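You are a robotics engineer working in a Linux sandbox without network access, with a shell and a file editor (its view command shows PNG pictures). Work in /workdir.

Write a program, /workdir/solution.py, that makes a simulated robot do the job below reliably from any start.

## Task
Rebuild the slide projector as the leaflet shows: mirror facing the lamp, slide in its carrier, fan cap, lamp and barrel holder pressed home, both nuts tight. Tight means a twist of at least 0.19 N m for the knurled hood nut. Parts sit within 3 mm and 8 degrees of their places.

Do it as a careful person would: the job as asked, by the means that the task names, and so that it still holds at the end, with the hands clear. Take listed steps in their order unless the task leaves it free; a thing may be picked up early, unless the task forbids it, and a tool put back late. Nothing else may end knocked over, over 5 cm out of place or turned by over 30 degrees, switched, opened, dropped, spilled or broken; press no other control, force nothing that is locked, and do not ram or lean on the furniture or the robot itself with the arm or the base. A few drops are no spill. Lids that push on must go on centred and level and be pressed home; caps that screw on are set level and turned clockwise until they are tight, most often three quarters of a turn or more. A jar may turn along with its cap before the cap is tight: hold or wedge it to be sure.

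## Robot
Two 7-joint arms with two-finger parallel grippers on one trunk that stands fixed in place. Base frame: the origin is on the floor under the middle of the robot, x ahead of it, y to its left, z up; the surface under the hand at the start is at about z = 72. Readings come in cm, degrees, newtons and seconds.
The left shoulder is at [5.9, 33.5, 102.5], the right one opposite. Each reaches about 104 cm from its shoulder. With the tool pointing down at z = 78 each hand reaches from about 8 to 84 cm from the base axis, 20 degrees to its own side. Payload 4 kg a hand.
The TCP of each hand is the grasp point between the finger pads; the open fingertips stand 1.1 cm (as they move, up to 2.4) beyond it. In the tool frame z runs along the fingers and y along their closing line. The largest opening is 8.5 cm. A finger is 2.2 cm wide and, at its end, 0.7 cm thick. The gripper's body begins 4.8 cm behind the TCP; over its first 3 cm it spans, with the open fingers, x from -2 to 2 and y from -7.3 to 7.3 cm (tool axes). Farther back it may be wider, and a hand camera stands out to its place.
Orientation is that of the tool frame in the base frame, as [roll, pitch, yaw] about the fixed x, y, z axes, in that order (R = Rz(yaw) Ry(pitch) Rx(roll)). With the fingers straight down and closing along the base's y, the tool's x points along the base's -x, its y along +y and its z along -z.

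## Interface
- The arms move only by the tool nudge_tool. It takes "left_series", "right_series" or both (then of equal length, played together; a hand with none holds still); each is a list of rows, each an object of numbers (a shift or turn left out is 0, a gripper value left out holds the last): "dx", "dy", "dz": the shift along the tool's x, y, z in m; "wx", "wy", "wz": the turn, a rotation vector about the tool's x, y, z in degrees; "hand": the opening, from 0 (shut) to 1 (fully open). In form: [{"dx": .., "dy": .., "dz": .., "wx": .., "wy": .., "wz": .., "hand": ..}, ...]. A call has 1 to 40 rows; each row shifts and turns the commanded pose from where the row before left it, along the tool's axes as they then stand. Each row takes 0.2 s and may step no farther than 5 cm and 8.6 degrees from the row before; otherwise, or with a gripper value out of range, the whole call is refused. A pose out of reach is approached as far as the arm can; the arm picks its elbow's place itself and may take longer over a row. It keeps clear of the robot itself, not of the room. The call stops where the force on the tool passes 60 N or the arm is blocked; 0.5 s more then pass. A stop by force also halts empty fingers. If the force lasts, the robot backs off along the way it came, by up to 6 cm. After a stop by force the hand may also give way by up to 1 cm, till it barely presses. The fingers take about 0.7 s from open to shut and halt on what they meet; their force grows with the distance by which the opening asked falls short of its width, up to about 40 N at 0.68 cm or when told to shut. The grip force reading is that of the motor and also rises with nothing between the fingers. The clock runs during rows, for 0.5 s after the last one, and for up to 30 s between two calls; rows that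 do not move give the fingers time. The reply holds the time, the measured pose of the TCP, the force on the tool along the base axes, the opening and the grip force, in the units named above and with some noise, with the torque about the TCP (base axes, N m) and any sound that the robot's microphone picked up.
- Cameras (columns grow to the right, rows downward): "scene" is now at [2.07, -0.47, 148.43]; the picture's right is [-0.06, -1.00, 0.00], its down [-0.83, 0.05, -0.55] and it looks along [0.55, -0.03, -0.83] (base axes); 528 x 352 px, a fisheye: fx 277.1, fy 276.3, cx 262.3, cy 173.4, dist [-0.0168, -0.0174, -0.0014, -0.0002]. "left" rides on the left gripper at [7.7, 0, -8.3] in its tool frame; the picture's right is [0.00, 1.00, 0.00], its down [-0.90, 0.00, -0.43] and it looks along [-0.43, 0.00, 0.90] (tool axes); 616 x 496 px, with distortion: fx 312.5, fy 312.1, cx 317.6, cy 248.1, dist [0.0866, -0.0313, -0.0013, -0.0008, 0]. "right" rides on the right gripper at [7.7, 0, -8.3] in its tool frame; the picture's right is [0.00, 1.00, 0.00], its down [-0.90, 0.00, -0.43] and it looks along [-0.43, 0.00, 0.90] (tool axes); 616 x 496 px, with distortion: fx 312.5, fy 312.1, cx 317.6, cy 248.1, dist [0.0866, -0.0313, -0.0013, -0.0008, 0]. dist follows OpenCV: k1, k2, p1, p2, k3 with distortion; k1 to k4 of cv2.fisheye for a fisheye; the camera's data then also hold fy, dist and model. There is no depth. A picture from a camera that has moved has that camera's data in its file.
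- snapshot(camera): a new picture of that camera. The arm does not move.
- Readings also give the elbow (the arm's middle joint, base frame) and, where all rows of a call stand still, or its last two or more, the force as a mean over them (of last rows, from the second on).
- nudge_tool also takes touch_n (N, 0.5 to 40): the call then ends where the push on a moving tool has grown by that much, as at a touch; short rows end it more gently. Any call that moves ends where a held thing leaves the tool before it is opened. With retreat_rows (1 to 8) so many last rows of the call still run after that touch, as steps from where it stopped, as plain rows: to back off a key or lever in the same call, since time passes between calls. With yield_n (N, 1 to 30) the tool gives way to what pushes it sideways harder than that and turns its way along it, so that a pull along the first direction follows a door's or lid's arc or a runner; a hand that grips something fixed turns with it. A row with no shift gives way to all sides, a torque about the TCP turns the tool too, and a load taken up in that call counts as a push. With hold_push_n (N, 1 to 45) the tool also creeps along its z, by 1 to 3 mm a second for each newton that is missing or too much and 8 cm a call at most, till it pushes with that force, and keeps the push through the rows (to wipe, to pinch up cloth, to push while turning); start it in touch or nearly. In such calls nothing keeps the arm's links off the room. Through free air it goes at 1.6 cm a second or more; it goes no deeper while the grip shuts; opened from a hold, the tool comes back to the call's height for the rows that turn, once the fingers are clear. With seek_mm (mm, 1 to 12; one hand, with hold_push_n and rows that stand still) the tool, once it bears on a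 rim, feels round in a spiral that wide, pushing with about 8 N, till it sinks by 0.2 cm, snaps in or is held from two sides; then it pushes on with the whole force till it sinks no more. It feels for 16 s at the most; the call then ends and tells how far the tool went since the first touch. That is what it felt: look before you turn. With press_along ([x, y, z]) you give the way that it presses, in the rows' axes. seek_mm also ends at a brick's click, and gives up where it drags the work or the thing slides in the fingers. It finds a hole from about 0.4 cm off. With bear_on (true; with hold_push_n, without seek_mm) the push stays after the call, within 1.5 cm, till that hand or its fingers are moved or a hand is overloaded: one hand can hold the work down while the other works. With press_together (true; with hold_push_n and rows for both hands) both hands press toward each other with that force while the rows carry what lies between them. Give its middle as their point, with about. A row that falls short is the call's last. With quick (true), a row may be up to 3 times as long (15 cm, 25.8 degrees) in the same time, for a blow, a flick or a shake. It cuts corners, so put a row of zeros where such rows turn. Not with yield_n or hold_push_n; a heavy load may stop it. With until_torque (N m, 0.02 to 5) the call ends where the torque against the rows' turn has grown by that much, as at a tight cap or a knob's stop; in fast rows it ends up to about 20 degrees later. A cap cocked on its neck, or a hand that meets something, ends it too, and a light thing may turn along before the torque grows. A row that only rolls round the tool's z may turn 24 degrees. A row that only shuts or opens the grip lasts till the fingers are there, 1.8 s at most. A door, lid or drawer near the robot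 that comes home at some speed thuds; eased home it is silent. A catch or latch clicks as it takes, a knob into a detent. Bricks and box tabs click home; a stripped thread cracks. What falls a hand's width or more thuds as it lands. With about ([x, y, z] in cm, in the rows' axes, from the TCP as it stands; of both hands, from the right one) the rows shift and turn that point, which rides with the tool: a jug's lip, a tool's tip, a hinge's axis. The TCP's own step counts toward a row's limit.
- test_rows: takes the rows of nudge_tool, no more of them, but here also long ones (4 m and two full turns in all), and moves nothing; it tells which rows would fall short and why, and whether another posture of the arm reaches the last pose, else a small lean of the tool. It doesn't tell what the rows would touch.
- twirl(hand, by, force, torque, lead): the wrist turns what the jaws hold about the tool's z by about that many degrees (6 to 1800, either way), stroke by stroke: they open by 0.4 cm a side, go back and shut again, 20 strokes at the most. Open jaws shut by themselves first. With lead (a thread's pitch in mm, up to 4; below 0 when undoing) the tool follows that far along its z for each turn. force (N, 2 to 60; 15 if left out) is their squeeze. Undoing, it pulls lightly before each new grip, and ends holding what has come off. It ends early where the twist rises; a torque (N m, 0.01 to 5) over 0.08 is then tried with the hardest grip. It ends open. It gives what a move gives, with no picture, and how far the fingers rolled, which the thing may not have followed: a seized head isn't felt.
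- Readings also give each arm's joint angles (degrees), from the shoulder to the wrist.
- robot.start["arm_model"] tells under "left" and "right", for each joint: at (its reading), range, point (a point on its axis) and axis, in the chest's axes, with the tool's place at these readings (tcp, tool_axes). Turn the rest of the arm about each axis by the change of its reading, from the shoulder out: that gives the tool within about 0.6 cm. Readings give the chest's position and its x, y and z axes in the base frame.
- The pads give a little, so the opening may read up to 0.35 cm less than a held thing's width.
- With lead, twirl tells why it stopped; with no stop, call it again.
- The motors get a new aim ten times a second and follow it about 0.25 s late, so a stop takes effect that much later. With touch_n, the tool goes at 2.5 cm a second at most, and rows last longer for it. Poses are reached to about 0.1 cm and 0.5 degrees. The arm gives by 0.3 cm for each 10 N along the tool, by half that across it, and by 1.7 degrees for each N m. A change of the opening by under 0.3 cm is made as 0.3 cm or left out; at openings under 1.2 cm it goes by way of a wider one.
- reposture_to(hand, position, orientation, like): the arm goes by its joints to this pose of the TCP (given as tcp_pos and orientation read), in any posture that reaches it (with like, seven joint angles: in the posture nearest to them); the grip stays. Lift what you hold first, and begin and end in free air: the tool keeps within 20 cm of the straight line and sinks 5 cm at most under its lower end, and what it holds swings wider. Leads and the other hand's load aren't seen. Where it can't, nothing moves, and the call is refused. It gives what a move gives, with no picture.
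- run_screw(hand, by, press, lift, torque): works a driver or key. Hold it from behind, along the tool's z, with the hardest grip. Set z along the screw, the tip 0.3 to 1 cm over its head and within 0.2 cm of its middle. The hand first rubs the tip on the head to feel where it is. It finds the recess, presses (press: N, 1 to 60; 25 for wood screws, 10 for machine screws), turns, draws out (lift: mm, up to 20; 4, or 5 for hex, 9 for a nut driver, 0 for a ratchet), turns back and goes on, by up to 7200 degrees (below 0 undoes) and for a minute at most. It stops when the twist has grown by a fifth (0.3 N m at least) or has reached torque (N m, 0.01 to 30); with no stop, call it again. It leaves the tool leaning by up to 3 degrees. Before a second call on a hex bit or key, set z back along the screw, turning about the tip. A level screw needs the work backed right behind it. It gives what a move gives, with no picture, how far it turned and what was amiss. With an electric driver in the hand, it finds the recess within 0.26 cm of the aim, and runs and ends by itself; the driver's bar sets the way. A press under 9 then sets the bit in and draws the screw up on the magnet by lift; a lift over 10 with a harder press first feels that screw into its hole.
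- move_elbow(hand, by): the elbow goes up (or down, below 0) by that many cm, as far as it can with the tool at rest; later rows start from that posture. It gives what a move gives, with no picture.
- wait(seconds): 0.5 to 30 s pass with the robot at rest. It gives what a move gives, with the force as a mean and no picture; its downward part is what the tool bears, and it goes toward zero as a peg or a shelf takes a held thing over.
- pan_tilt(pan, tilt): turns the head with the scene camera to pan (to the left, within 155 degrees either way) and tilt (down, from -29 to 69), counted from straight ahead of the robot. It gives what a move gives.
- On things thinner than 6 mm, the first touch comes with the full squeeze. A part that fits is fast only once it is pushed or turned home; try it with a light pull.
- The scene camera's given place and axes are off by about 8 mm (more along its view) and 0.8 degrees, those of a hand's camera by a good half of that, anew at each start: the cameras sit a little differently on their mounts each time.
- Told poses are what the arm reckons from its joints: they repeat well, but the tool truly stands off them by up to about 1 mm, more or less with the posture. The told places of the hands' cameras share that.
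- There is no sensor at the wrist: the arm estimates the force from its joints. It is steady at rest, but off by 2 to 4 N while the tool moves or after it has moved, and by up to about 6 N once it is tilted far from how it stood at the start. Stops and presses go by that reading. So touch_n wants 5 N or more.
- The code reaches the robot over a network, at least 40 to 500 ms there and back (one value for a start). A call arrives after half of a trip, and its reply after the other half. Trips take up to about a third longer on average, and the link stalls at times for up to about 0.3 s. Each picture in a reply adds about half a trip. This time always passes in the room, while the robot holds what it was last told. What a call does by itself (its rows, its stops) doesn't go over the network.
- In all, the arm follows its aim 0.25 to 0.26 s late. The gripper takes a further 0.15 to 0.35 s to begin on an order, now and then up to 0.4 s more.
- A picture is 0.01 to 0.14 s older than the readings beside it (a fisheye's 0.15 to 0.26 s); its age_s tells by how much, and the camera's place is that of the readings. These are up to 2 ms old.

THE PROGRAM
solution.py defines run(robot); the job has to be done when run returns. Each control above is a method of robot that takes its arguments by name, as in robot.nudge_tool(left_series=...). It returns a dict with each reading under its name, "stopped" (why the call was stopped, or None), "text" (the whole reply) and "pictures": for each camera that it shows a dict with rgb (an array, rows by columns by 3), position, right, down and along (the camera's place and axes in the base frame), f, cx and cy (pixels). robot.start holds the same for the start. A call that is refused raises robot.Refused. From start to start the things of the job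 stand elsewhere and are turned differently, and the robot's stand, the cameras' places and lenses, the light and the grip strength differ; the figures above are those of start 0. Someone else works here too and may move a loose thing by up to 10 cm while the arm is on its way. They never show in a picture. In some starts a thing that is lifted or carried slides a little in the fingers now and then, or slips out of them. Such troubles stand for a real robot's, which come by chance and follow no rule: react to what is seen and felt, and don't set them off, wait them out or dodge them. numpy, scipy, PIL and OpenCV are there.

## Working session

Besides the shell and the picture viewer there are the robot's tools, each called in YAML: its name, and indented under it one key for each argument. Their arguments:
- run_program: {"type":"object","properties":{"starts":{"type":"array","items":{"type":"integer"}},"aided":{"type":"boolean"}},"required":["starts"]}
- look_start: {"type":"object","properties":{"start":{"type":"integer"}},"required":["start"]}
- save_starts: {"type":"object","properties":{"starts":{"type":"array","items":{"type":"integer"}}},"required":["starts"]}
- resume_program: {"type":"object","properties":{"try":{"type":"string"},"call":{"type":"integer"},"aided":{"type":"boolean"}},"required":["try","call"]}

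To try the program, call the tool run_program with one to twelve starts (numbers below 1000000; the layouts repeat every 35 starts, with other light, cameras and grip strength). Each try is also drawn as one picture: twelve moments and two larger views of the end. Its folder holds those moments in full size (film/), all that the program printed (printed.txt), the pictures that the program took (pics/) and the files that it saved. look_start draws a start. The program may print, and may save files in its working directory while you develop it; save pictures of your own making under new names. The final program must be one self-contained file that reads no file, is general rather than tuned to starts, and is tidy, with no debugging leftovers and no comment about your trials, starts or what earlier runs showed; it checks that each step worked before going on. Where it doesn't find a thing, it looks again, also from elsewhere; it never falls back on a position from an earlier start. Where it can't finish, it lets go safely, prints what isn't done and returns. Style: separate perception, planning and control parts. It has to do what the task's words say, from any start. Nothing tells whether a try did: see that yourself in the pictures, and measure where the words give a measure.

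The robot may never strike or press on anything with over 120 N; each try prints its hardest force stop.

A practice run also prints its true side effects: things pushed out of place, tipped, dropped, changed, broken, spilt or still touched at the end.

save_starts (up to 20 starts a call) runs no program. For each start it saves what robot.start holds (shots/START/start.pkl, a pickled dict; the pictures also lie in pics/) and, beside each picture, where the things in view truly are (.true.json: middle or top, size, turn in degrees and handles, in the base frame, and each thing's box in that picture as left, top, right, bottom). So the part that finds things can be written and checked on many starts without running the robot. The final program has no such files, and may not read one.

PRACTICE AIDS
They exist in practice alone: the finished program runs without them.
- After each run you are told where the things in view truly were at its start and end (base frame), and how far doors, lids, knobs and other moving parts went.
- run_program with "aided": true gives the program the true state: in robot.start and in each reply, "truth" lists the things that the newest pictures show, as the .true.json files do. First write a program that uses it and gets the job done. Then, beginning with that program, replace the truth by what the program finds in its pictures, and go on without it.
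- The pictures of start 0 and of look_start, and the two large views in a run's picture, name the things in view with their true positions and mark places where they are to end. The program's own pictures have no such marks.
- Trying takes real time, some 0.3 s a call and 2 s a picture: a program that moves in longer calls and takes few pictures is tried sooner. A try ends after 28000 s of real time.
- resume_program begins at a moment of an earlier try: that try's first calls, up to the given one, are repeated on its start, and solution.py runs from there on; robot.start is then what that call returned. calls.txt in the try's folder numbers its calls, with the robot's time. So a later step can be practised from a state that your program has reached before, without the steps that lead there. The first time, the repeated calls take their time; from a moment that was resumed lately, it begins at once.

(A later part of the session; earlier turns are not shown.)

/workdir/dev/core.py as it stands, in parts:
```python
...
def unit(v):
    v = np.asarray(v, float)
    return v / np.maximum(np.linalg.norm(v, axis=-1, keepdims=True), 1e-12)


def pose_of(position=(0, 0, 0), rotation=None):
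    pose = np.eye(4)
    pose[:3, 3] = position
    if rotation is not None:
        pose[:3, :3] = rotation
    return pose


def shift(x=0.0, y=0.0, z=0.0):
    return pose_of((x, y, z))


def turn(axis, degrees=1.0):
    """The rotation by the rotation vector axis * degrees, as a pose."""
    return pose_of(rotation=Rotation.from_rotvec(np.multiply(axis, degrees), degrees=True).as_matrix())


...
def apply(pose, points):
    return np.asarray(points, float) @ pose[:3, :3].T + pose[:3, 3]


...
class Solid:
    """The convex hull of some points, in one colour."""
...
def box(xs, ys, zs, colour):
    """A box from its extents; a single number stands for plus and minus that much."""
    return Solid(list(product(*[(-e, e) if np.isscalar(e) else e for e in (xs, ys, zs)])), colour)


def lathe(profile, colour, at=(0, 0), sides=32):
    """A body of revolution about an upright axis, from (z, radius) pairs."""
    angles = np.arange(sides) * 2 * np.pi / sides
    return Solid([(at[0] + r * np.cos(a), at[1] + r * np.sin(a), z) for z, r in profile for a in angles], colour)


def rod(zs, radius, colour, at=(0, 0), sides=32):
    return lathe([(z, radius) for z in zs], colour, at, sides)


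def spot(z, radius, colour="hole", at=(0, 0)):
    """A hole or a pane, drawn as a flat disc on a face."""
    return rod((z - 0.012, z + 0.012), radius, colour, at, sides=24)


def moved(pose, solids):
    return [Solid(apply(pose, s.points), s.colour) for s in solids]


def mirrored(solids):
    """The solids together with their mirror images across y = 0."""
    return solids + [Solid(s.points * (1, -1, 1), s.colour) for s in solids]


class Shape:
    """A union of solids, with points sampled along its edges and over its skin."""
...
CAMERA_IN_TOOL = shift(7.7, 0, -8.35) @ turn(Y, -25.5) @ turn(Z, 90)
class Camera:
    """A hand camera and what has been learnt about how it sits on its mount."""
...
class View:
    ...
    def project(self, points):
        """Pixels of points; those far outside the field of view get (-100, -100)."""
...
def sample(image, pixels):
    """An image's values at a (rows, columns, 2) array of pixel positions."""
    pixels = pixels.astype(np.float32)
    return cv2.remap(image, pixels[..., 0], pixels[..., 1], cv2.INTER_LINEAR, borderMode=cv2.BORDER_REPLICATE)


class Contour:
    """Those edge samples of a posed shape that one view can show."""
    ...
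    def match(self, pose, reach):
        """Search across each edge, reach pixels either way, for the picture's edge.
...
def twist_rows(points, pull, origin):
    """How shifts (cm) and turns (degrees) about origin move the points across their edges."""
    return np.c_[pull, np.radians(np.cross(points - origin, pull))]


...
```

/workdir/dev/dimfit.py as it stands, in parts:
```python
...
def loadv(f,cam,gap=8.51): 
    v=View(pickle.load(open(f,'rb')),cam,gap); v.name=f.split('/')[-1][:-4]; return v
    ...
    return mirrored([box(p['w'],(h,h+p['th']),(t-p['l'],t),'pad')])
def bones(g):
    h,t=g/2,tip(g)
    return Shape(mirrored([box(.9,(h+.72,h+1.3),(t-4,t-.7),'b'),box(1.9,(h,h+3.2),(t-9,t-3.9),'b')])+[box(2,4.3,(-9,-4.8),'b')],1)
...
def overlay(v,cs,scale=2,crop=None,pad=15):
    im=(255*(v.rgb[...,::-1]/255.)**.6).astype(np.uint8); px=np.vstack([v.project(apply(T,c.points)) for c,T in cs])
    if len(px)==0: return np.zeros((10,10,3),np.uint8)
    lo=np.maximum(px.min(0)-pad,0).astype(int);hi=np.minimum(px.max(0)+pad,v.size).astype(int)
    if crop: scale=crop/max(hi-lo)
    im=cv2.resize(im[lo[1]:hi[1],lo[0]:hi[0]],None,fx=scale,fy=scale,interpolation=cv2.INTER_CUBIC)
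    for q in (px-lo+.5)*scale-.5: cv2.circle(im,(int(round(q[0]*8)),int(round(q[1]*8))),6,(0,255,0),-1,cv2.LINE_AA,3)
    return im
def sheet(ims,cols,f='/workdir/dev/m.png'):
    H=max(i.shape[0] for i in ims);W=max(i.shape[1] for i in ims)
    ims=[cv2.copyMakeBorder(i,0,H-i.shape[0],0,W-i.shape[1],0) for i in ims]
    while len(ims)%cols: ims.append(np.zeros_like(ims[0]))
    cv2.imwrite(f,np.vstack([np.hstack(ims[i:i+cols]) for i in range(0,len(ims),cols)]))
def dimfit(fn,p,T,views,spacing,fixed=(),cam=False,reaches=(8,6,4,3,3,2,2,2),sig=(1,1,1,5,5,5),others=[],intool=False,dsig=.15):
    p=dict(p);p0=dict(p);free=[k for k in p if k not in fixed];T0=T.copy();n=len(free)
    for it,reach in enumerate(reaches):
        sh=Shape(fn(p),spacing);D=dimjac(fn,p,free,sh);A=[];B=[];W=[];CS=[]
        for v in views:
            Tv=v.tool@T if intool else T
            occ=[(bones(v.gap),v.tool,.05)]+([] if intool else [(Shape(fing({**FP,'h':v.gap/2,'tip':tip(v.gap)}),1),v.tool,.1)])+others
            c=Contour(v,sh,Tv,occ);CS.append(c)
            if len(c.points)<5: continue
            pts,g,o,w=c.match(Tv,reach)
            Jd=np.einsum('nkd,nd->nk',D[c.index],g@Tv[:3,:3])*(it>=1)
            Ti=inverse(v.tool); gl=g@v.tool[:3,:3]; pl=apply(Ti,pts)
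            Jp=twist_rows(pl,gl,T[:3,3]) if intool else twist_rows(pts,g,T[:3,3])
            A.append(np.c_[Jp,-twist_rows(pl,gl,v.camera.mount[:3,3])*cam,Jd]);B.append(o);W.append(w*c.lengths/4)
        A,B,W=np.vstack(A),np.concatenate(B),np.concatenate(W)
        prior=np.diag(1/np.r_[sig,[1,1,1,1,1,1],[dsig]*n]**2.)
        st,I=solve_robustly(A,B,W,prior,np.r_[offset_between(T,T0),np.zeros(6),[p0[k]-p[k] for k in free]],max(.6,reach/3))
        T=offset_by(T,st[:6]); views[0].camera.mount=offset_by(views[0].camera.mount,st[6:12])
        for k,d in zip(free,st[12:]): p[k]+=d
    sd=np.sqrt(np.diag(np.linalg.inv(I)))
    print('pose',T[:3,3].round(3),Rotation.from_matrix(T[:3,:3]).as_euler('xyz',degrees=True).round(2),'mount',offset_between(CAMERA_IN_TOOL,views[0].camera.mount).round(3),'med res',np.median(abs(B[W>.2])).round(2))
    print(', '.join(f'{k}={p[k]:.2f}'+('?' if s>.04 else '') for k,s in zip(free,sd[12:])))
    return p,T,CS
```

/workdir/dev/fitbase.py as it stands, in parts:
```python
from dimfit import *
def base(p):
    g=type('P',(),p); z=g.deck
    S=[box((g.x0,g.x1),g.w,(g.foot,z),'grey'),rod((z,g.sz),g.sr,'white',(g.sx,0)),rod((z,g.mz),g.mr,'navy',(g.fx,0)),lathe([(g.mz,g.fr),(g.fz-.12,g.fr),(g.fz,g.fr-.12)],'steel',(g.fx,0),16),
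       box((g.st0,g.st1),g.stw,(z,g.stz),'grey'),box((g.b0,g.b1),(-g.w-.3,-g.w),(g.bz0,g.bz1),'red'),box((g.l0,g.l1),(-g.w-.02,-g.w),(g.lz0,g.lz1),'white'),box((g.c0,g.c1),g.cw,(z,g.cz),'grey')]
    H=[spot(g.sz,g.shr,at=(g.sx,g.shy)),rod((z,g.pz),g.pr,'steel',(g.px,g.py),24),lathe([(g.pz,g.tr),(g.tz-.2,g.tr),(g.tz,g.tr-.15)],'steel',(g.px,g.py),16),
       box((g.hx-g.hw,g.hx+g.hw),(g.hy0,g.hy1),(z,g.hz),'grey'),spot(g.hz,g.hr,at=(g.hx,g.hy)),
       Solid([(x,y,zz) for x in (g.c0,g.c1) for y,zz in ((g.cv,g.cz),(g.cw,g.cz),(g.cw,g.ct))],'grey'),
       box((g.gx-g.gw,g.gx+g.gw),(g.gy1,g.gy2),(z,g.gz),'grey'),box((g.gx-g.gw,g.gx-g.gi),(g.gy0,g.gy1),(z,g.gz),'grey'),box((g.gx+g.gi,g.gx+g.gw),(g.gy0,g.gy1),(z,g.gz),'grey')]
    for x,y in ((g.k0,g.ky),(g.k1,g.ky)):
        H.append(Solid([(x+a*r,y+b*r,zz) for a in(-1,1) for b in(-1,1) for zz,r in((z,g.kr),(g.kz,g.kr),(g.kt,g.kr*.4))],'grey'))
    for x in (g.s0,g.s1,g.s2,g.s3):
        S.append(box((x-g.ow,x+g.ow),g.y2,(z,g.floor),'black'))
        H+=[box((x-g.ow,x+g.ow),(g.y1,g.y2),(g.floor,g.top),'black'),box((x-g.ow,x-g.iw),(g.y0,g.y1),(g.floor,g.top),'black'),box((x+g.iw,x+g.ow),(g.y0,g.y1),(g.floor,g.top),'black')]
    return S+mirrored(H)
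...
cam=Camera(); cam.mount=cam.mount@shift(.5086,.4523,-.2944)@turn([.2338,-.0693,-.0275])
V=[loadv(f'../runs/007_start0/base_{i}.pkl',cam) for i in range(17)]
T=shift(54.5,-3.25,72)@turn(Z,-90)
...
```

View /workdir/dev/m.png

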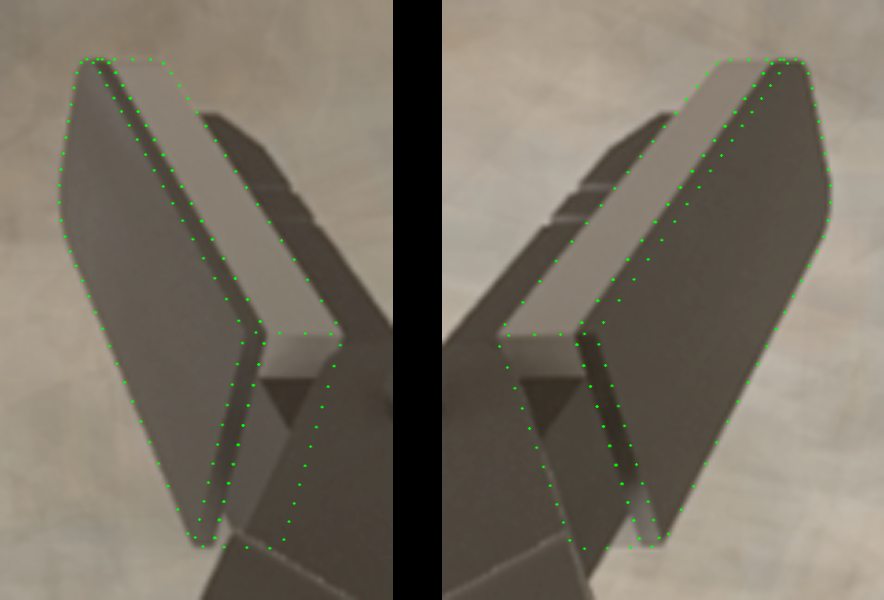

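```bash
cd /workdir/dev
python3 - <<'E'
s=open('dimfit.py').read()
s=s.replace("""def bones(g):""","""def pads(h=4.255,t=1.08):
    pr=[(s*1.1,t-3.74) for s in(-1,1)]+[(s*(1.1-.48+.48*np.cos(a)),t-.48+.48*np.sin(a)) for s in(-1,1) for a in np.radians([0,22.5,45,67.5,90])]
    return Shape(mirrored([Solid([(x,y,z) for x,z in pr for y in (h,h+.15)],'r'),Solid([(x,y,z) for x,z in pr for y in (h+.15,h+.66)],'c')]),.2)
PADS=pads()
def bones(g):""")
s=s.replace("""        A,B,W=np.vstack(A)""","""            if cam:
                c=Contour(v,PADS,v.tool,[(bones(v.gap),v.tool,0.)]);pts,g,o,w=c.match(v.tool,reach*(2.5 if it<2 else 1))
                A.append(np.c_[np.zeros((len(o),6)),-twist_rows(apply(Ti,pts),g@v.tool[:3,:3],v.camera.mount[:3,3]),np.zeros((len(o),n))]);B.append(o);W.append(w*c.lengths/4)
        A,B,W=np.vstack(A)""")
open('dimfit.py','w').write(s)
E
cat > fitparts.py <<'E'
from dimfit import *
_,_,m=pickle.load(open('base.pkl','rb')); cam=Camera(); cam.mount=m
def L(*n): return [loadv(f'../runs/007_start0/{i}.pkl',cam) for i in n]
def G(p): return type('P',(),p)
def ring(n,solids): return [s for k in range(n) for s in moved(turn(Z,360*k/n),solids)]
def wheel(p):
    g=G(p); return [rod((0,g.dz),g.dr,'red'),rod((g.dz,g.hz),g.hr,'red',sides=24),spot(g.hz,g.o)]+ring(8,[box((g.hr-.05,g.br),g.bt,(g.dz,g.bz),'red')])
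def cap(p):
    g=G(p); return [rod((0,g.z0),g.r0,'white'),lathe([(g.z0,g.r1),(g.z1,g.r1),(g.z2,g.r2),(g.z3,g.r3)],'white')]
def lamp(p):
    g=G(p); return [rod((0,g.bz),g.br,'steel'),rod((g.bz,g.gz),g.gr,'glass'),lathe([(g.gz+(g.tz-g.gz)*np.sin(a),g.gr*np.cos(a)+.01) for a in np.radians([0,15,30,45,60,75,88])],'blue')]+mirrored([lathe([(0,g.pr),(g.pz+.15,g.pr),(g.pz,g.pr*.5)],'brass',(0,g.py),12)])
def holder(p):
    g=G(p); return [box(g.t,g.y1,(g.z0,g.z1),'brass')]+mirrored([box(g.t,(g.y0,g.y1),(0,g.z0),'brass'),lathe([(0,g.pr),(g.pz+.1,g.pr),(g.pz,g.pr-.08)],'steel',(0,g.py),16)])
def nut(p):
    g=G(p); return [rod((0,g.z0),g.r0,'black'),rod((g.z0,g.z1),g.r1,'black'),spot(g.z1,g.o)]
def carrier(p):
    g=G(p); return [box(g.t,g.y2,(0,g.z0),'o')]+mirrored([box(g.t,(g.y1,g.y2),(g.z0,g.z1),'o'),box((g.s,g.t),(g.y0,g.y1),(g.z0,g.z1),'o'),box((-g.t,-g.s),(g.y0,g.y1),(g.z0,g.z1),'o')])
def barrel(p):
    g=G(p); return [rod((0,g.z0),g.r0,'black'),rod((g.z0,g.z1),g.r1,'steel'),spot(g.z1,g.o)]
ims=[]
def go(fn,P,T,V,sp,show,**k):
    print('==',fn.__name__); p,T,CS=dimfit(fn,P,T,V,sp,**k); ims.extend(overlay(V[i],[(CS[i],T)],crop=300,pad=8) for i in show); return p,T
flat=(1,1,.03,.2,.2,30)
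go(wheel,dict(dz=.3,dr=2.4,hz=2.4,hr=.8,o=.35,br=2.3,bt=.1,bz=1.7),shift(36.15,-10.55,72)@turn(Z,-65),L('part_11','part_12','part_13','base_5','base_12'),.15,(0,1,2),sig=flat)
go(cap,dict(z0=.7,r0=.7,r1=.8,z1=1.,z2=1.12,r2=.65,z3=1.2,r3=.3),shift(45.25,-20.35,72),L('part_6','part_7','part_8','part_9','part_10','part_11','part_12','part_13','base_8','base_9','base_0'),.1,(2,7,9),sig=flat)
d=np.array([np.cos(np.radians(151)),np.sin(np.radians(151)),0]); Tl=pose_of(np.array([43.05,-24.95,73.2])-2.4*d,np.c_[np.cross(np.cross(d,Z),d),np.cross(d,Z),d]@turn(Z,0)[:3,:3])
Tl[:3,0]=np.cross(Tl[:3,1],Tl[:3,2])
go(lamp,dict(bz=1.1,br=1.18,gz=4.6,gr=1.12,tz=5.7,pr=.18,pz=-.9,py=.6),Tl,L('part_6','part_7','part_8','part_9','part_10','part_13','base_0'),.15,(0,3,5),sig=(1,1,.2,5,5,5))
go(nut,dict(z0=.6,r0=.7,z1=1.5,r1=1.2,o=.33),shift(59.45,-25.35,73),L('part_0','part_1','part_2','base_8','base_9','base_7','base_0'),.1,(2,3,4),sig=flat)
go(carrier,dict(t=.7,y2=3.2,y1=2.55,y0=2.,s=.2,z0=.8,z1=4.6),shift(68.85,-4.35,72)@turn(Z,-172),L('far_0','far_1','far_2','far_3','base_5','base_4','base_9'),.15,(1,2,3),sig=flat)
pickle.dump(0,open('/tmp/x','wb'))
sheet(ims,6)
E
python3 fitparts.py
```

```text
== wheel
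pose [ 36.065 -10.554  72.004] [ 2.00e-02  2.00e-01 -6.47e+01] mount [-0.284  0.488 -0.455  0.034  0.195  0.021] med res 0.32
dz=0.30, dr=2.38, hz=2.37, hr=0.80, o=0.34, br=2.33, bt=0.10, bz=1.21
== cap
pose [ 45.132 -20.417  72.053] [-0.   -0.02  0.72] mount [-0.284  0.488 -0.455  0.034  0.195  0.021] med res 0.25
z0=1.08, r0=0.81, r1=0.81, z1=1.08, z2=1.12?, r2=0.65?, z3=1.20?, r3=0.30?
== lamp
pose [ 44.894 -26.1    73.261] [176.   -88.86 155.16] mount [-0.284  0.488 -0.455  0.034  0.195  0.021] med res 0.35
bz=1.16, br=1.19, gz=4.37, gr=1.15, tz=5.60, pr=0.18, pz=-1.01, py=0.60
== nut
pose [ 59.338 -25.395  73.001] [ 0.02 -0.01 -3.46] mount [-0.284  0.488 -0.455  0.034  0.195  0.021] med res 0.32
z0=0.58, r0=0.69?, z1=1.45, r1=1.21, o=0.31
== carrier
pose [68.799 -4.349 72.064] [-4.0000e-02  2.0000e-01 -1.7244e+02] mount [-0.284  0.488 -0.455  0.034  0.195  0.021] med res 0.35
t=0.70, y2=3.17, y1=2.55, y0=1.82, s=0.20, z0=0.84, z1=4.41
```

View /workdir/dev/m.png

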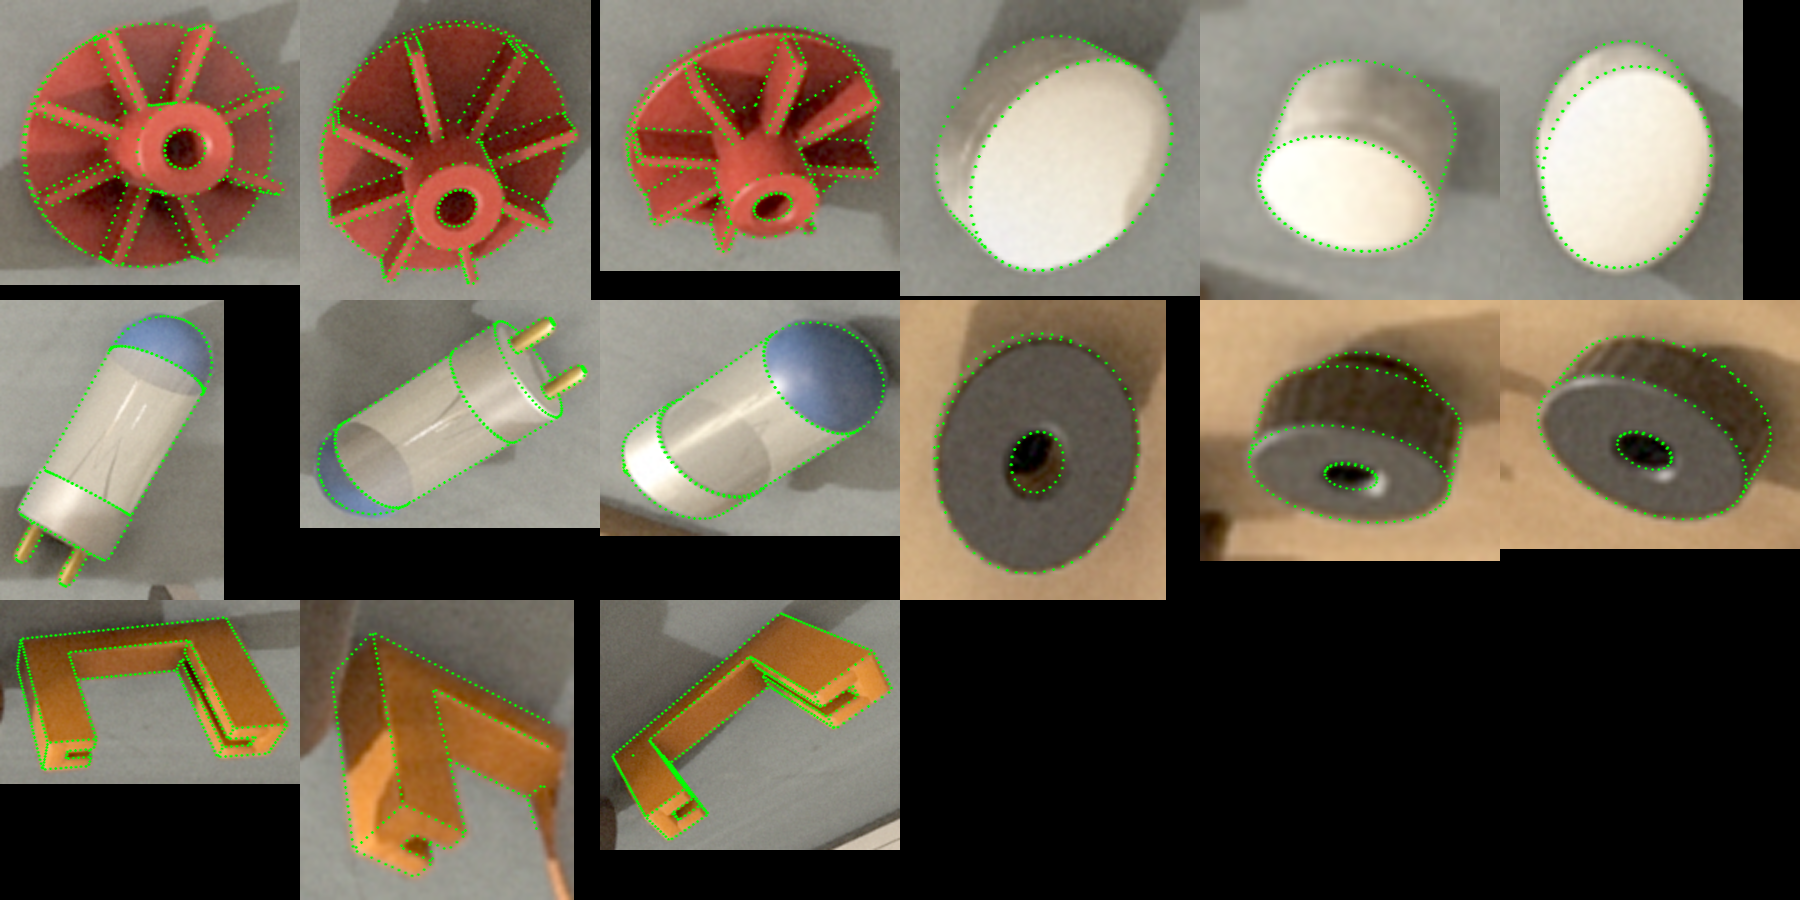

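```bash
cd /workdir/dev
python3 - <<'E'
s=open('fitparts.py').read()
s=s[:s.index('flat=(')]
open('fp.py','w').write(s)
E
cat > fitparts2.py <<'E'
from fp import *
flat=(1,1,.03,.2,.2,30)
def frame(o,z,y):
    z=unit(z);y=unit(y-z*(z@y));return pose_of(o,np.c_[np.cross(y,z),y,z])
V=L('part_0','part_1','part_2','part_3','part_4','part_5')
best=None
for yaw in (-12,-6,0):
  for roll in (5,10):
    z=turn(Z,yaw)[:3,:3]@np.array([1,0,-.03]); y=turn(Z,yaw)[:3,:3]@np.array([0,1,np.tan(np.radians(roll))])
    T=frame(np.array([56.65,-40.15,73.3])-1.7*z,z,y)
    P=dict(t=.7,y1=3.2,y0=2.4,z0=3.85,z1=4.45,pr=.27,pz=-1.05,py=2.8)
    p,T,CS=dimfit(holder,P,T,V,.2,fixed=tuple(P),reaches=(14,10,8,6,4,3))
go(holder,P,T,V,.15,(1,3,5))
d=np.array([np.cos(np.radians(-144)),np.sin(np.radians(-144)),.05])
V=L('far_0','far_1','far_2','far_3','base_5','base_9','base_12','base_7','base_6')
P=dict(z0=5,r0=2,z1=6.2,r1=2.35,o=1.7);T=frame(np.array([67.85,-11.75,74.2])-3.1*d,d,Z)
p,T,CS=dimfit(barrel,P,T,V,.2,fixed=tuple(P),reaches=(14,10,8,6,4,3))
go(barrel,P,T,V,.2,(0,1,5))
# left camera
cam=Camera()
def L(*n): return [loadv(f'../runs/007_start0/{i}.pkl',cam) for i in n]
def rack(p):
    g=G(p);S=[box(g.l,g.w,(0,g.h),'wood')]
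    for k in range(-2,3):
        x=k*g.p; e=-.15*(k==0)
        S+=[box((x-g.t-e,x+g.t+e),g.py,(g.p0,g.p1),'p%d'%k)]+mirrored([box((x-g.ow-e,x+g.ow+e),(g.y1,g.y2),(g.h,g.top),'wood'),box((x-g.ow-e,x-g.iw-e),(g.y0,g.y1),(g.h,g.top),'wood'),box((x+g.iw+e,x+g.ow+e),(g.y0,g.y1),(g.h,g.top),'wood')])
        if k: S+=moved(shift(x,0,3.7)@turn(Y,90),[spot(g.t,g.r,'pane'),spot(-g.t,g.r,'pane')])
    return S
P=dict(l=7.8,w=3.6,h=1.2,p=3.1,t=.3,py=2.5,p0=1.2,p1=6.2,ow=.75,iw=.35,y0=2.05,y1=2.55,y2=2.95,top=2.6,r=1.9)
V=L('left_0','left_1','left_2','left_3','left_4');T=shift(42.9,25.8,72)@turn(Z,-107)
p,T,CS=dimfit(rack,P,T,V,.3,fixed=tuple(P),cam=True,reaches=(14,12,10,8,6,4,3),sig=flat)
go(rack,P,T,V,.25,(1,2,3),cam=True,sig=flat,fixed=('p0',))
def hood(p):
    g=G(p)
    return [box(g.l,g.w,(0,g.h),'teal'),box((g.c0,g.c1),g.cw,(g.h,g.ch),'black')]+mirrored([spot(g.h,g.hr,at=(g.hx,g.hy))])+moved(shift(g.l,0,g.oz)@turn(Y,90),[spot(0,g.orr)])
P=dict(l=9.42,w=4.88,h=8.1,c0=-2.4,c1=2.4,cw=1.9,ch=9.8,hr=.38,hx=-6.7,hy=3.4,oz=3.75,orr=1.9)
V=L('left_5','left_6','left_7','left_8');T=shift(75.1,28.9,72)@turn(Z,149)
go(hood,P,T,V,.25,(0,1,2),sig=flat,reaches=(14,12,10,8,6,4,3,2,2),dsig=.4)
sheet([cv2.resize(i,None,fx=1.3,fy=1.3) for i in ims],4)
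E
python3 fitparts2.py
```

```text
pose [ 54.758 -39.785  73.346] [106.69  81.22  94.2 ] mount [-0.284  0.488 -0.455  0.034  0.195  0.021] med res 0.66

pose [ 54.754 -39.784  73.345] [106.34  81.24  93.86] mount [-0.284  0.488 -0.455  0.034  0.195  0.021] med res 0.66

pose [ 54.751 -39.784  73.344] [106.02  81.25  93.55] mount [-0.284  0.488 -0.455  0.034  0.195  0.021] med res 0.65

pose [ 54.751 -39.784  73.343] [105.85  81.25  93.4 ] mount [-0.284  0.488 -0.455  0.034  0.195  0.021] med res 0.66

pose [ 55.028 -40.032  73.502] [137.63  80.83 130.3 ] mount [-0.284  0.488 -0.455  0.034  0.195  0.021] med res 1.36

pose [ 54.744 -39.786  73.34 ] [105.13  81.28  92.77] mount [-0.284  0.488 -0.455  0.034  0.195  0.021] med res 0.64

== holder
pose [ 54.948 -39.827  73.338] [103.4   81.27  90.97] mount [-0.284  0.488 -0.455  0.034  0.195  0.021] med res 0.36
t=0.65, y1=3.17, y0=2.41, z0=3.58, z1=4.28, pr=0.29, pz=-1.12, py=2.80
pose [70.268 -9.934 73.916] [ 84.47   1.82 -53.86] mount [-0.284  0.488 -0.455  0.034  0.195  0.021] med res 0.71

== barrel
pose [70.213 -9.99  74.032] [ 85.58   1.54 -53.9 ] mount [-0.284  0.488 -0.455  0.034  0.195  0.021] med res 0.31
z0=4.78, r0=1.94, z1=6.08, r1=2.39, o=1.68
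pose [42.903 25.748 71.711] [   0.13   -0.65 -105.68] mount [ 0.063 -0.177 -0.602  0.998  2.09  -1.19 ] med res 0.8

== rack
pose [42.87  25.752 71.823] [ 1.0000e-02 -1.0500e+00 -1.0599e+02] mount [ 0.125 -0.118 -0.436  1.011  1.524 -0.904] med res 0.51
l=7.67, w=3.51, h=1.26, p=3.04, t=0.30, py=2.43, p1=6.18, ow=0.74, iw=0.35, y0=2.07, y1=2.51, y2=2.86, top=2.55, r=1.94
== hood
pose [74.91  28.759 71.957] [  0.97  -0.36 149.23] mount [ 0.125 -0.118 -0.436  1.011  1.524 -0.904] med res 0.47
l=9.30, w=4.84, h=7.73, c0=-1.67, c1=2.18, cw=1.83, ch=9.39, hr=0.32, hx=-6.64?, hy=3.32, oz=3.57?, orr=1.73
```

View /workdir/dev/m.png

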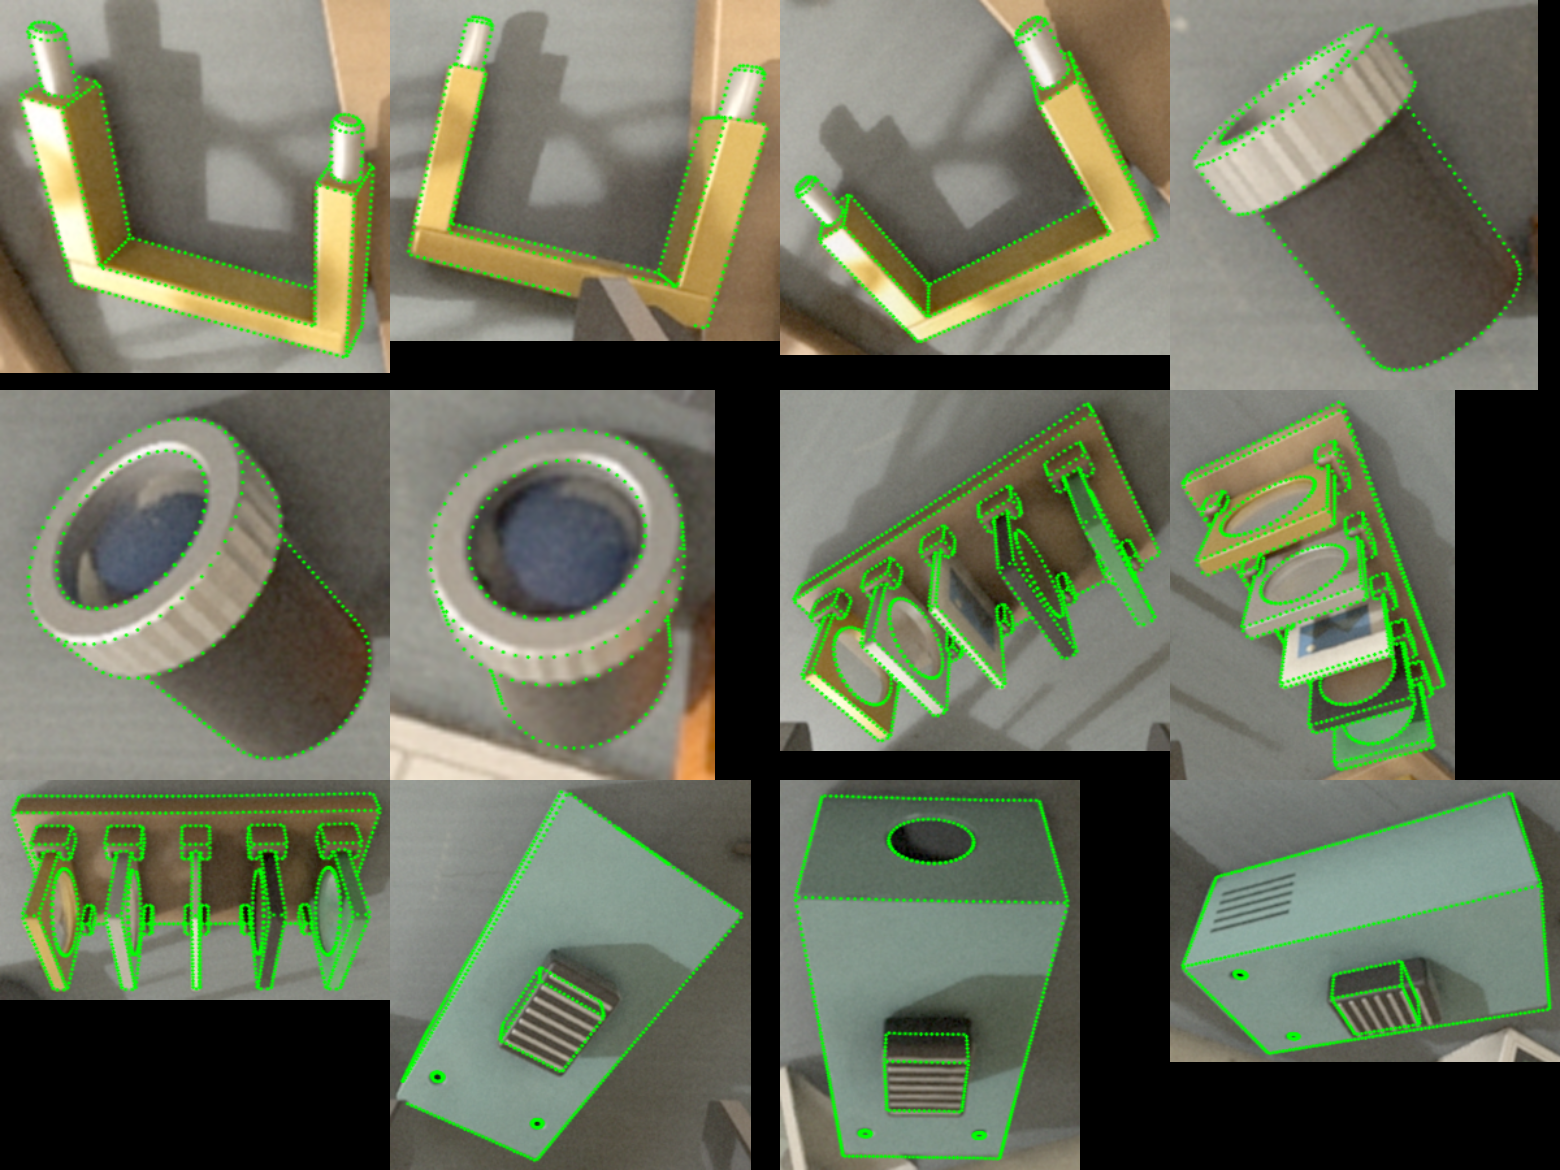

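```bash
cd /workdir/dev
cat >> dimfit.py <<'E'
def padinit(V):
    v=V[0];cam=v.camera;cam.mount=CAMERA_IN_TOOL.copy()
    tone=np.median([w.tone.mean(2) for w in V],0).astype(np.float32)
    c=Contour(v,PADS,v.tool,[(bones(v.gap),v.tool,0.)]);pts=c.points[c.silhouette];tan=c.tangents[c.silhouette]
    g=np.arange(-1.5,1.51,.1);S=np.array(list(product(g,g,g)))
    px=v.project(apply(v.tool,pts));al=unit(v.project(apply(v.tool,pts+.01*tan))-px);ac=al[:,::-1]*(1,-1)
    P=v.project(apply(v.tool,pts[None]-S[:,None]))
    sc=np.sqrt(abs(sample(tone,P+2*ac)-sample(tone,P-2*ac))).mean(1)
    k=sc.argmax();print('padinit',S[k],sc[k],np.sort(sc)[-200]);cam.mount=shift(*S[k])@cam.mount
E
cat > fitparts3.py <<'E'
from fp import *
s=open('fitparts2.py').read();exec(s[s.index('# left'):s.index('P=dict(l=7.8')]);exec(s[s.index('def hood'):s.index('P=dict(l=9.42')])
flat=(1,1,.02,.05,.05,30)
padinit(L(*[f'left_{i}' for i in range(9)]))
P=dict(l=7.8,w=3.6,h=1.2,p=3.1,t=.3,py=2.5,p0=1.2,p1=6.2,ow=.75,iw=.35,y0=2.05,y1=2.55,y2=2.95,top=2.6,r=1.9)
V=L('left_0','left_1','left_2','left_3','left_4');T=shift(42.9,25.8,72)@turn(Z,-107)
p,T,CS=dimfit(rack,P,T,V,.3,fixed=tuple(P),cam=True,reaches=(8,8,6,4,3),sig=flat)
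go(rack,P,T,V,.25,(),cam=True,sig=flat,fixed=('p0',),reaches=(4,3,3,2,2,2))
P=dict(l=9.42,w=4.88,h=8.1,c0=-1.8,c1=3.,cw=1.9,ch=9.8,hr=.38,hx=-6.7,hy=3.4,oz=3.75,orr=1.8)
V=L('left_5','left_6','left_7','left_8');T=shift(75.1,28.9,72)@turn(Z,149)
go(hood,P,T,V,.25,(0,1,2),sig=flat,reaches=(8,6,4,3,2,2),dsig=.4)
s=open('fitbase.py').read();exec(s[s.index('def base'):s.index('P=dict')])
P,T,m=pickle.load(open('base.pkl','rb'));cam=Camera();V=L(*[f'base_{i}' for i in range(17)]);padinit(V)
P.update(b0=8.6,b1=10.3,bz0=1.,bz1=1.9,l0=-7.5,l1=1.5,lz0=.9,lz1=2.1,x1=14.75,x0=-14.75)
p,T=go(base,P,T,V,.3,(6,7),cam=True,sig=(1,1,.001,.05,.05,3),reaches=(6,6,4,3,3,2,2,2,2),fixed=('x1',),dsig=.3)
pickle.dump((p,T,cam.mount),open('base2.pkl','wb'))
sheet([cv2.resize(i,None,fx=1.3,fy=1.3) for i in ims[:3]]+[overlay(V[6],[(Contour(V[6],Shape(base(p),.3),T,[]),T)],crop=390*3)[:390,390*k:390*k+390] for k in range(3)],3)
E
python3 fitparts3.py
```

```text
padinit [ 0.7 -0.4 -0.5] 5.518162 3.7498367
pose [42.893 25.791 71.886] [ 1.000e-02  1.000e-02 -1.066e+02] mount [ 0.662 -0.385 -0.601 -0.048  0.344 -0.158] med res 0.43

== rack
pose [42.897 25.784 71.911] [ 2.0000e-02  1.0000e-02 -1.0664e+02] mount [ 0.664 -0.38  -0.59  -0.049  0.333 -0.122] med res 0.33
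l=7.78, w=3.59, h=1.15, p=3.09, t=0.31, py=2.47, p1=6.14, ow=0.74, iw=0.35, y0=2.12, y1=2.60, y2=2.95, top=2.44, r=1.94
== hood
pose [75.02  28.869 71.984] [ 5.0000e-02 -2.0000e-02  1.4883e+02] mount [ 0.664 -0.38  -0.59  -0.049  0.333 -0.122] med res 0.25
l=9.41, w=4.87, h=7.83, c0=-1.68, c1=2.86, cw=1.93, ch=9.55, hr=0.33, hx=-6.72, hy=3.41, oz=3.68, orr=1.70
padinit [-0.3  0.5 -0.4] 6.430457 3.8222063
== base
pose [54.436 -3.183 72.   ] [-5.000e-02  1.000e-02 -9.002e+01] mount [-0.311  0.469 -0.447  0.001  0.257  0.003] med res 0.36
deck=2.76, foot=0.70, x0=-14.60, w=5.54, sz=4.32, sr=1.42, sx=-3.37, mz=4.09, mr=1.38, fx=-9.96, fr=0.30, fz=7.49, st0=8.49, st1=8.50, stw=1.42, stz=5.24, b0=8.81, b1=10.39, bz0=1.02, bz1=1.93, l0=-7.77, l1=1.29, lz0=0.82, lz1=2.24, c0=9.20, c1=13.23, cw=2.06, cz=4.53, cv=0.92, ct=5.64, shr=0.18, shy=0.60, pz=10.48, pr=0.50, px=-10.96, py=3.40, tr=0.31, tz=11.83, hx=11.22, hw=0.79, hy0=2.04, hy1=3.51, hz=4.99, hr=0.30, hy=2.80, gx=6.81, gw=1.14, gi=0.74, gy0=2.74, gy1=3.24, gy2=3.63, gz=5.09, k0=-13.04, k1=4.36, ky=3.97, kr=0.52, kz=3.87, kt=4.00?, s0=-6.16, s1=-0.46, s2=1.73, s3=3.92, ow=0.75, iw=0.34, y0=2.05, y1=2.54, y2=2.92, floor=4.02, top=5.89
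```

View /workdir/dev/m.png

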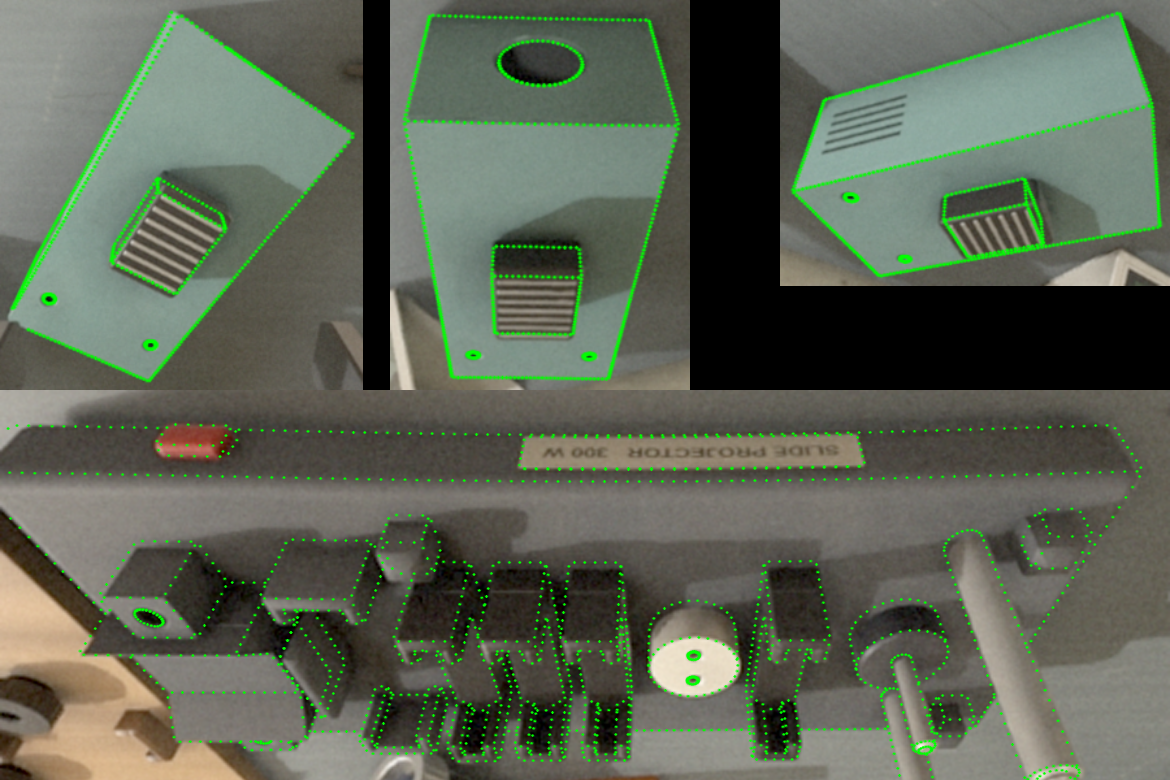

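```bash
cd /workdir/dev
cat > fitbase3.py <<'E'
from fp import *
s=open('fitbase.py').read();s=s[s.index('def base'):s.index('P=dict')]
s=s.replace("box((g.x0,g.x1),g.w,(g.foot,z),'grey')","Solid([(xx+sx*g.rr*(np.cos(a)*np.cos(b)-1),sy*(g.w+g.rr*(np.cos(a)*np.sin(b)-1)),zz+sz*g.rr*(np.sin(a)-1)) for xx,sx in((g.x0,-1),(g.x1,1)) for sy in(-1,1) for zz,sz in((g.foot,-1),(z,1)) for a in np.radians([0,30,60,89]) for b in np.radians([0,30,60,90])],'grey')")
s=s.replace("box((g.st0,g.st1),g.stw,(z,g.stz),'grey')","Solid([(x,y,zz) for y in(-g.stw,g.stw) for x,zz in((g.st0,z),(g.st1,z),(g.st1,g.stz0),(g.st0,g.stz),(g.st2,g.stz))],'grey')")
exec(s)
P,T,m=pickle.load(open('base2.pkl','rb'));cam.mount=m;V=L(*[f'base_{i}' for i in range(17)])
P.update(deck=3.,foot=.5,rr=.45,w=5.62,x0=-14.75,x1=14.75,st0=8.1,st1=8.55,stz=5.7,stz0=5.3,st2=8.3)
p,T=go(base,P,T,V,.3,(),cam=True,sig=(1,1,.001,.05,.05,3),reaches=(4,4,3,3,2,2,2,2),fixed=('x1',),dsig=.2)
pickle.dump((p,T,cam.mount),open('base3.pkl','wb'))
sh=Shape(base(p),.3)
sheet([overlay(V[i],[(Contour(V[i],sh,T,[]),T)],2.4) for i in (7,9)],1)
E
python3 fitbase3.py; python3 - <<'E'
import pickle,json
s=pickle.load(open('/workdir/shots/0/start.pkl','rb'))
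print(s.keys()); print(json.dumps(s['arm_model']['right']))
E
```

```text
== base
pose [54.433 -3.247 72.   ] [-8.000e-02 -0.000e+00 -9.002e+01] mount [-0.314  0.469 -0.448 -0.005  0.274  0.003] med res 0.32
deck=3.05, foot=0.37, x0=-14.74, w=5.61, sz=4.31, sr=1.42, sx=-3.44, mz=4.14, mr=1.41, fx=-10.03, fr=0.30, fz=7.48, st0=8.00, st1=8.44, stw=1.39, stz=5.66, b0=8.78, b1=10.32, bz0=1.12, bz1=2.03, l0=-7.81, l1=1.26, lz0=0.92, lz1=2.34, c0=9.14, c1=13.17, cw=2.06, cz=4.53, cv=0.92, ct=5.64, shr=0.18, shy=0.60, pz=10.48, pr=0.50, px=-11.02, py=3.40, tr=0.31, tz=11.83, hx=11.15, hw=0.80, hy0=2.05, hy1=3.52, hz=4.99, hr=0.31, hy=2.80, gx=6.75, gw=1.14, gi=0.74, gy0=2.74, gy1=3.24, gy2=3.64, gz=5.09, k0=-13.11, k1=4.30, ky=3.98, kr=0.53, kz=3.82, kt=3.99?, s0=-6.23, s1=-0.53, s2=1.67, s3=3.85, ow=0.75, iw=0.34, y0=2.05, y1=2.54, y2=2.93, floor=4.02, top=5.88, rr=0.57, stz0=5.24, st2=8.15
dict_keys(['stopped', 'text', 't', 'left_tcp_pos', 'left_orientation', 'left_contact_force', 'left_ft_torque', 'left_finger_gap', 'left_grip_force', 'left_joint angles', 'left_elbow', 'right_tcp_pos', 'right_orientation', 'right_contact_force', 'right_ft_torque', 'right_finger_gap', 'right_grip_force', 'right_joint angles', 'right_elbow', 'chest position', 'chest axes', 'head pan, tilt', 'pictures', 'arm_model'])
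{"at": [4.69, 32.61, -31.43, 76.03, 16.87, 75.9, 143.85], "range": [[-175.0, 175.0], [-126.0, 126.0], [-175.0, 175.0], [2.0, 145.0], [-175.0, 175.0], [-117.0, 117.0], [-175.0, 175.0]], "point": [[6.0, -33.0, -12.84], [6.04, -33.54, 0.0], [17.39, -33.24, 17.72], [28.37, -31.8, 35.62], [44.38, -19.36, 30.74], [52.67, -13.28, 28.17], [52.67, -13.27, 11.42]], "axis": [[0.0, 0.0, 1.0], [-0.0818, 0.9967, 0.0], [-0.5371, -0.0441, -0.8424], [-0.5075, 0.8145, 0.281], [-0.7835, -0.572, 0.2429], [-0.5897, 0.8076, -0.0005], [-0.001, -0.0001, 1.0]], "slides": [false, false, false, false, false, false, false], "tcp": [52.69, -13.27, -2.78], "tool_axes": [[-1.0, 0.0002, -0.001], [0.0002, 1.0, 0.0001], [0.001, 0.0001, -1.0]]}
```

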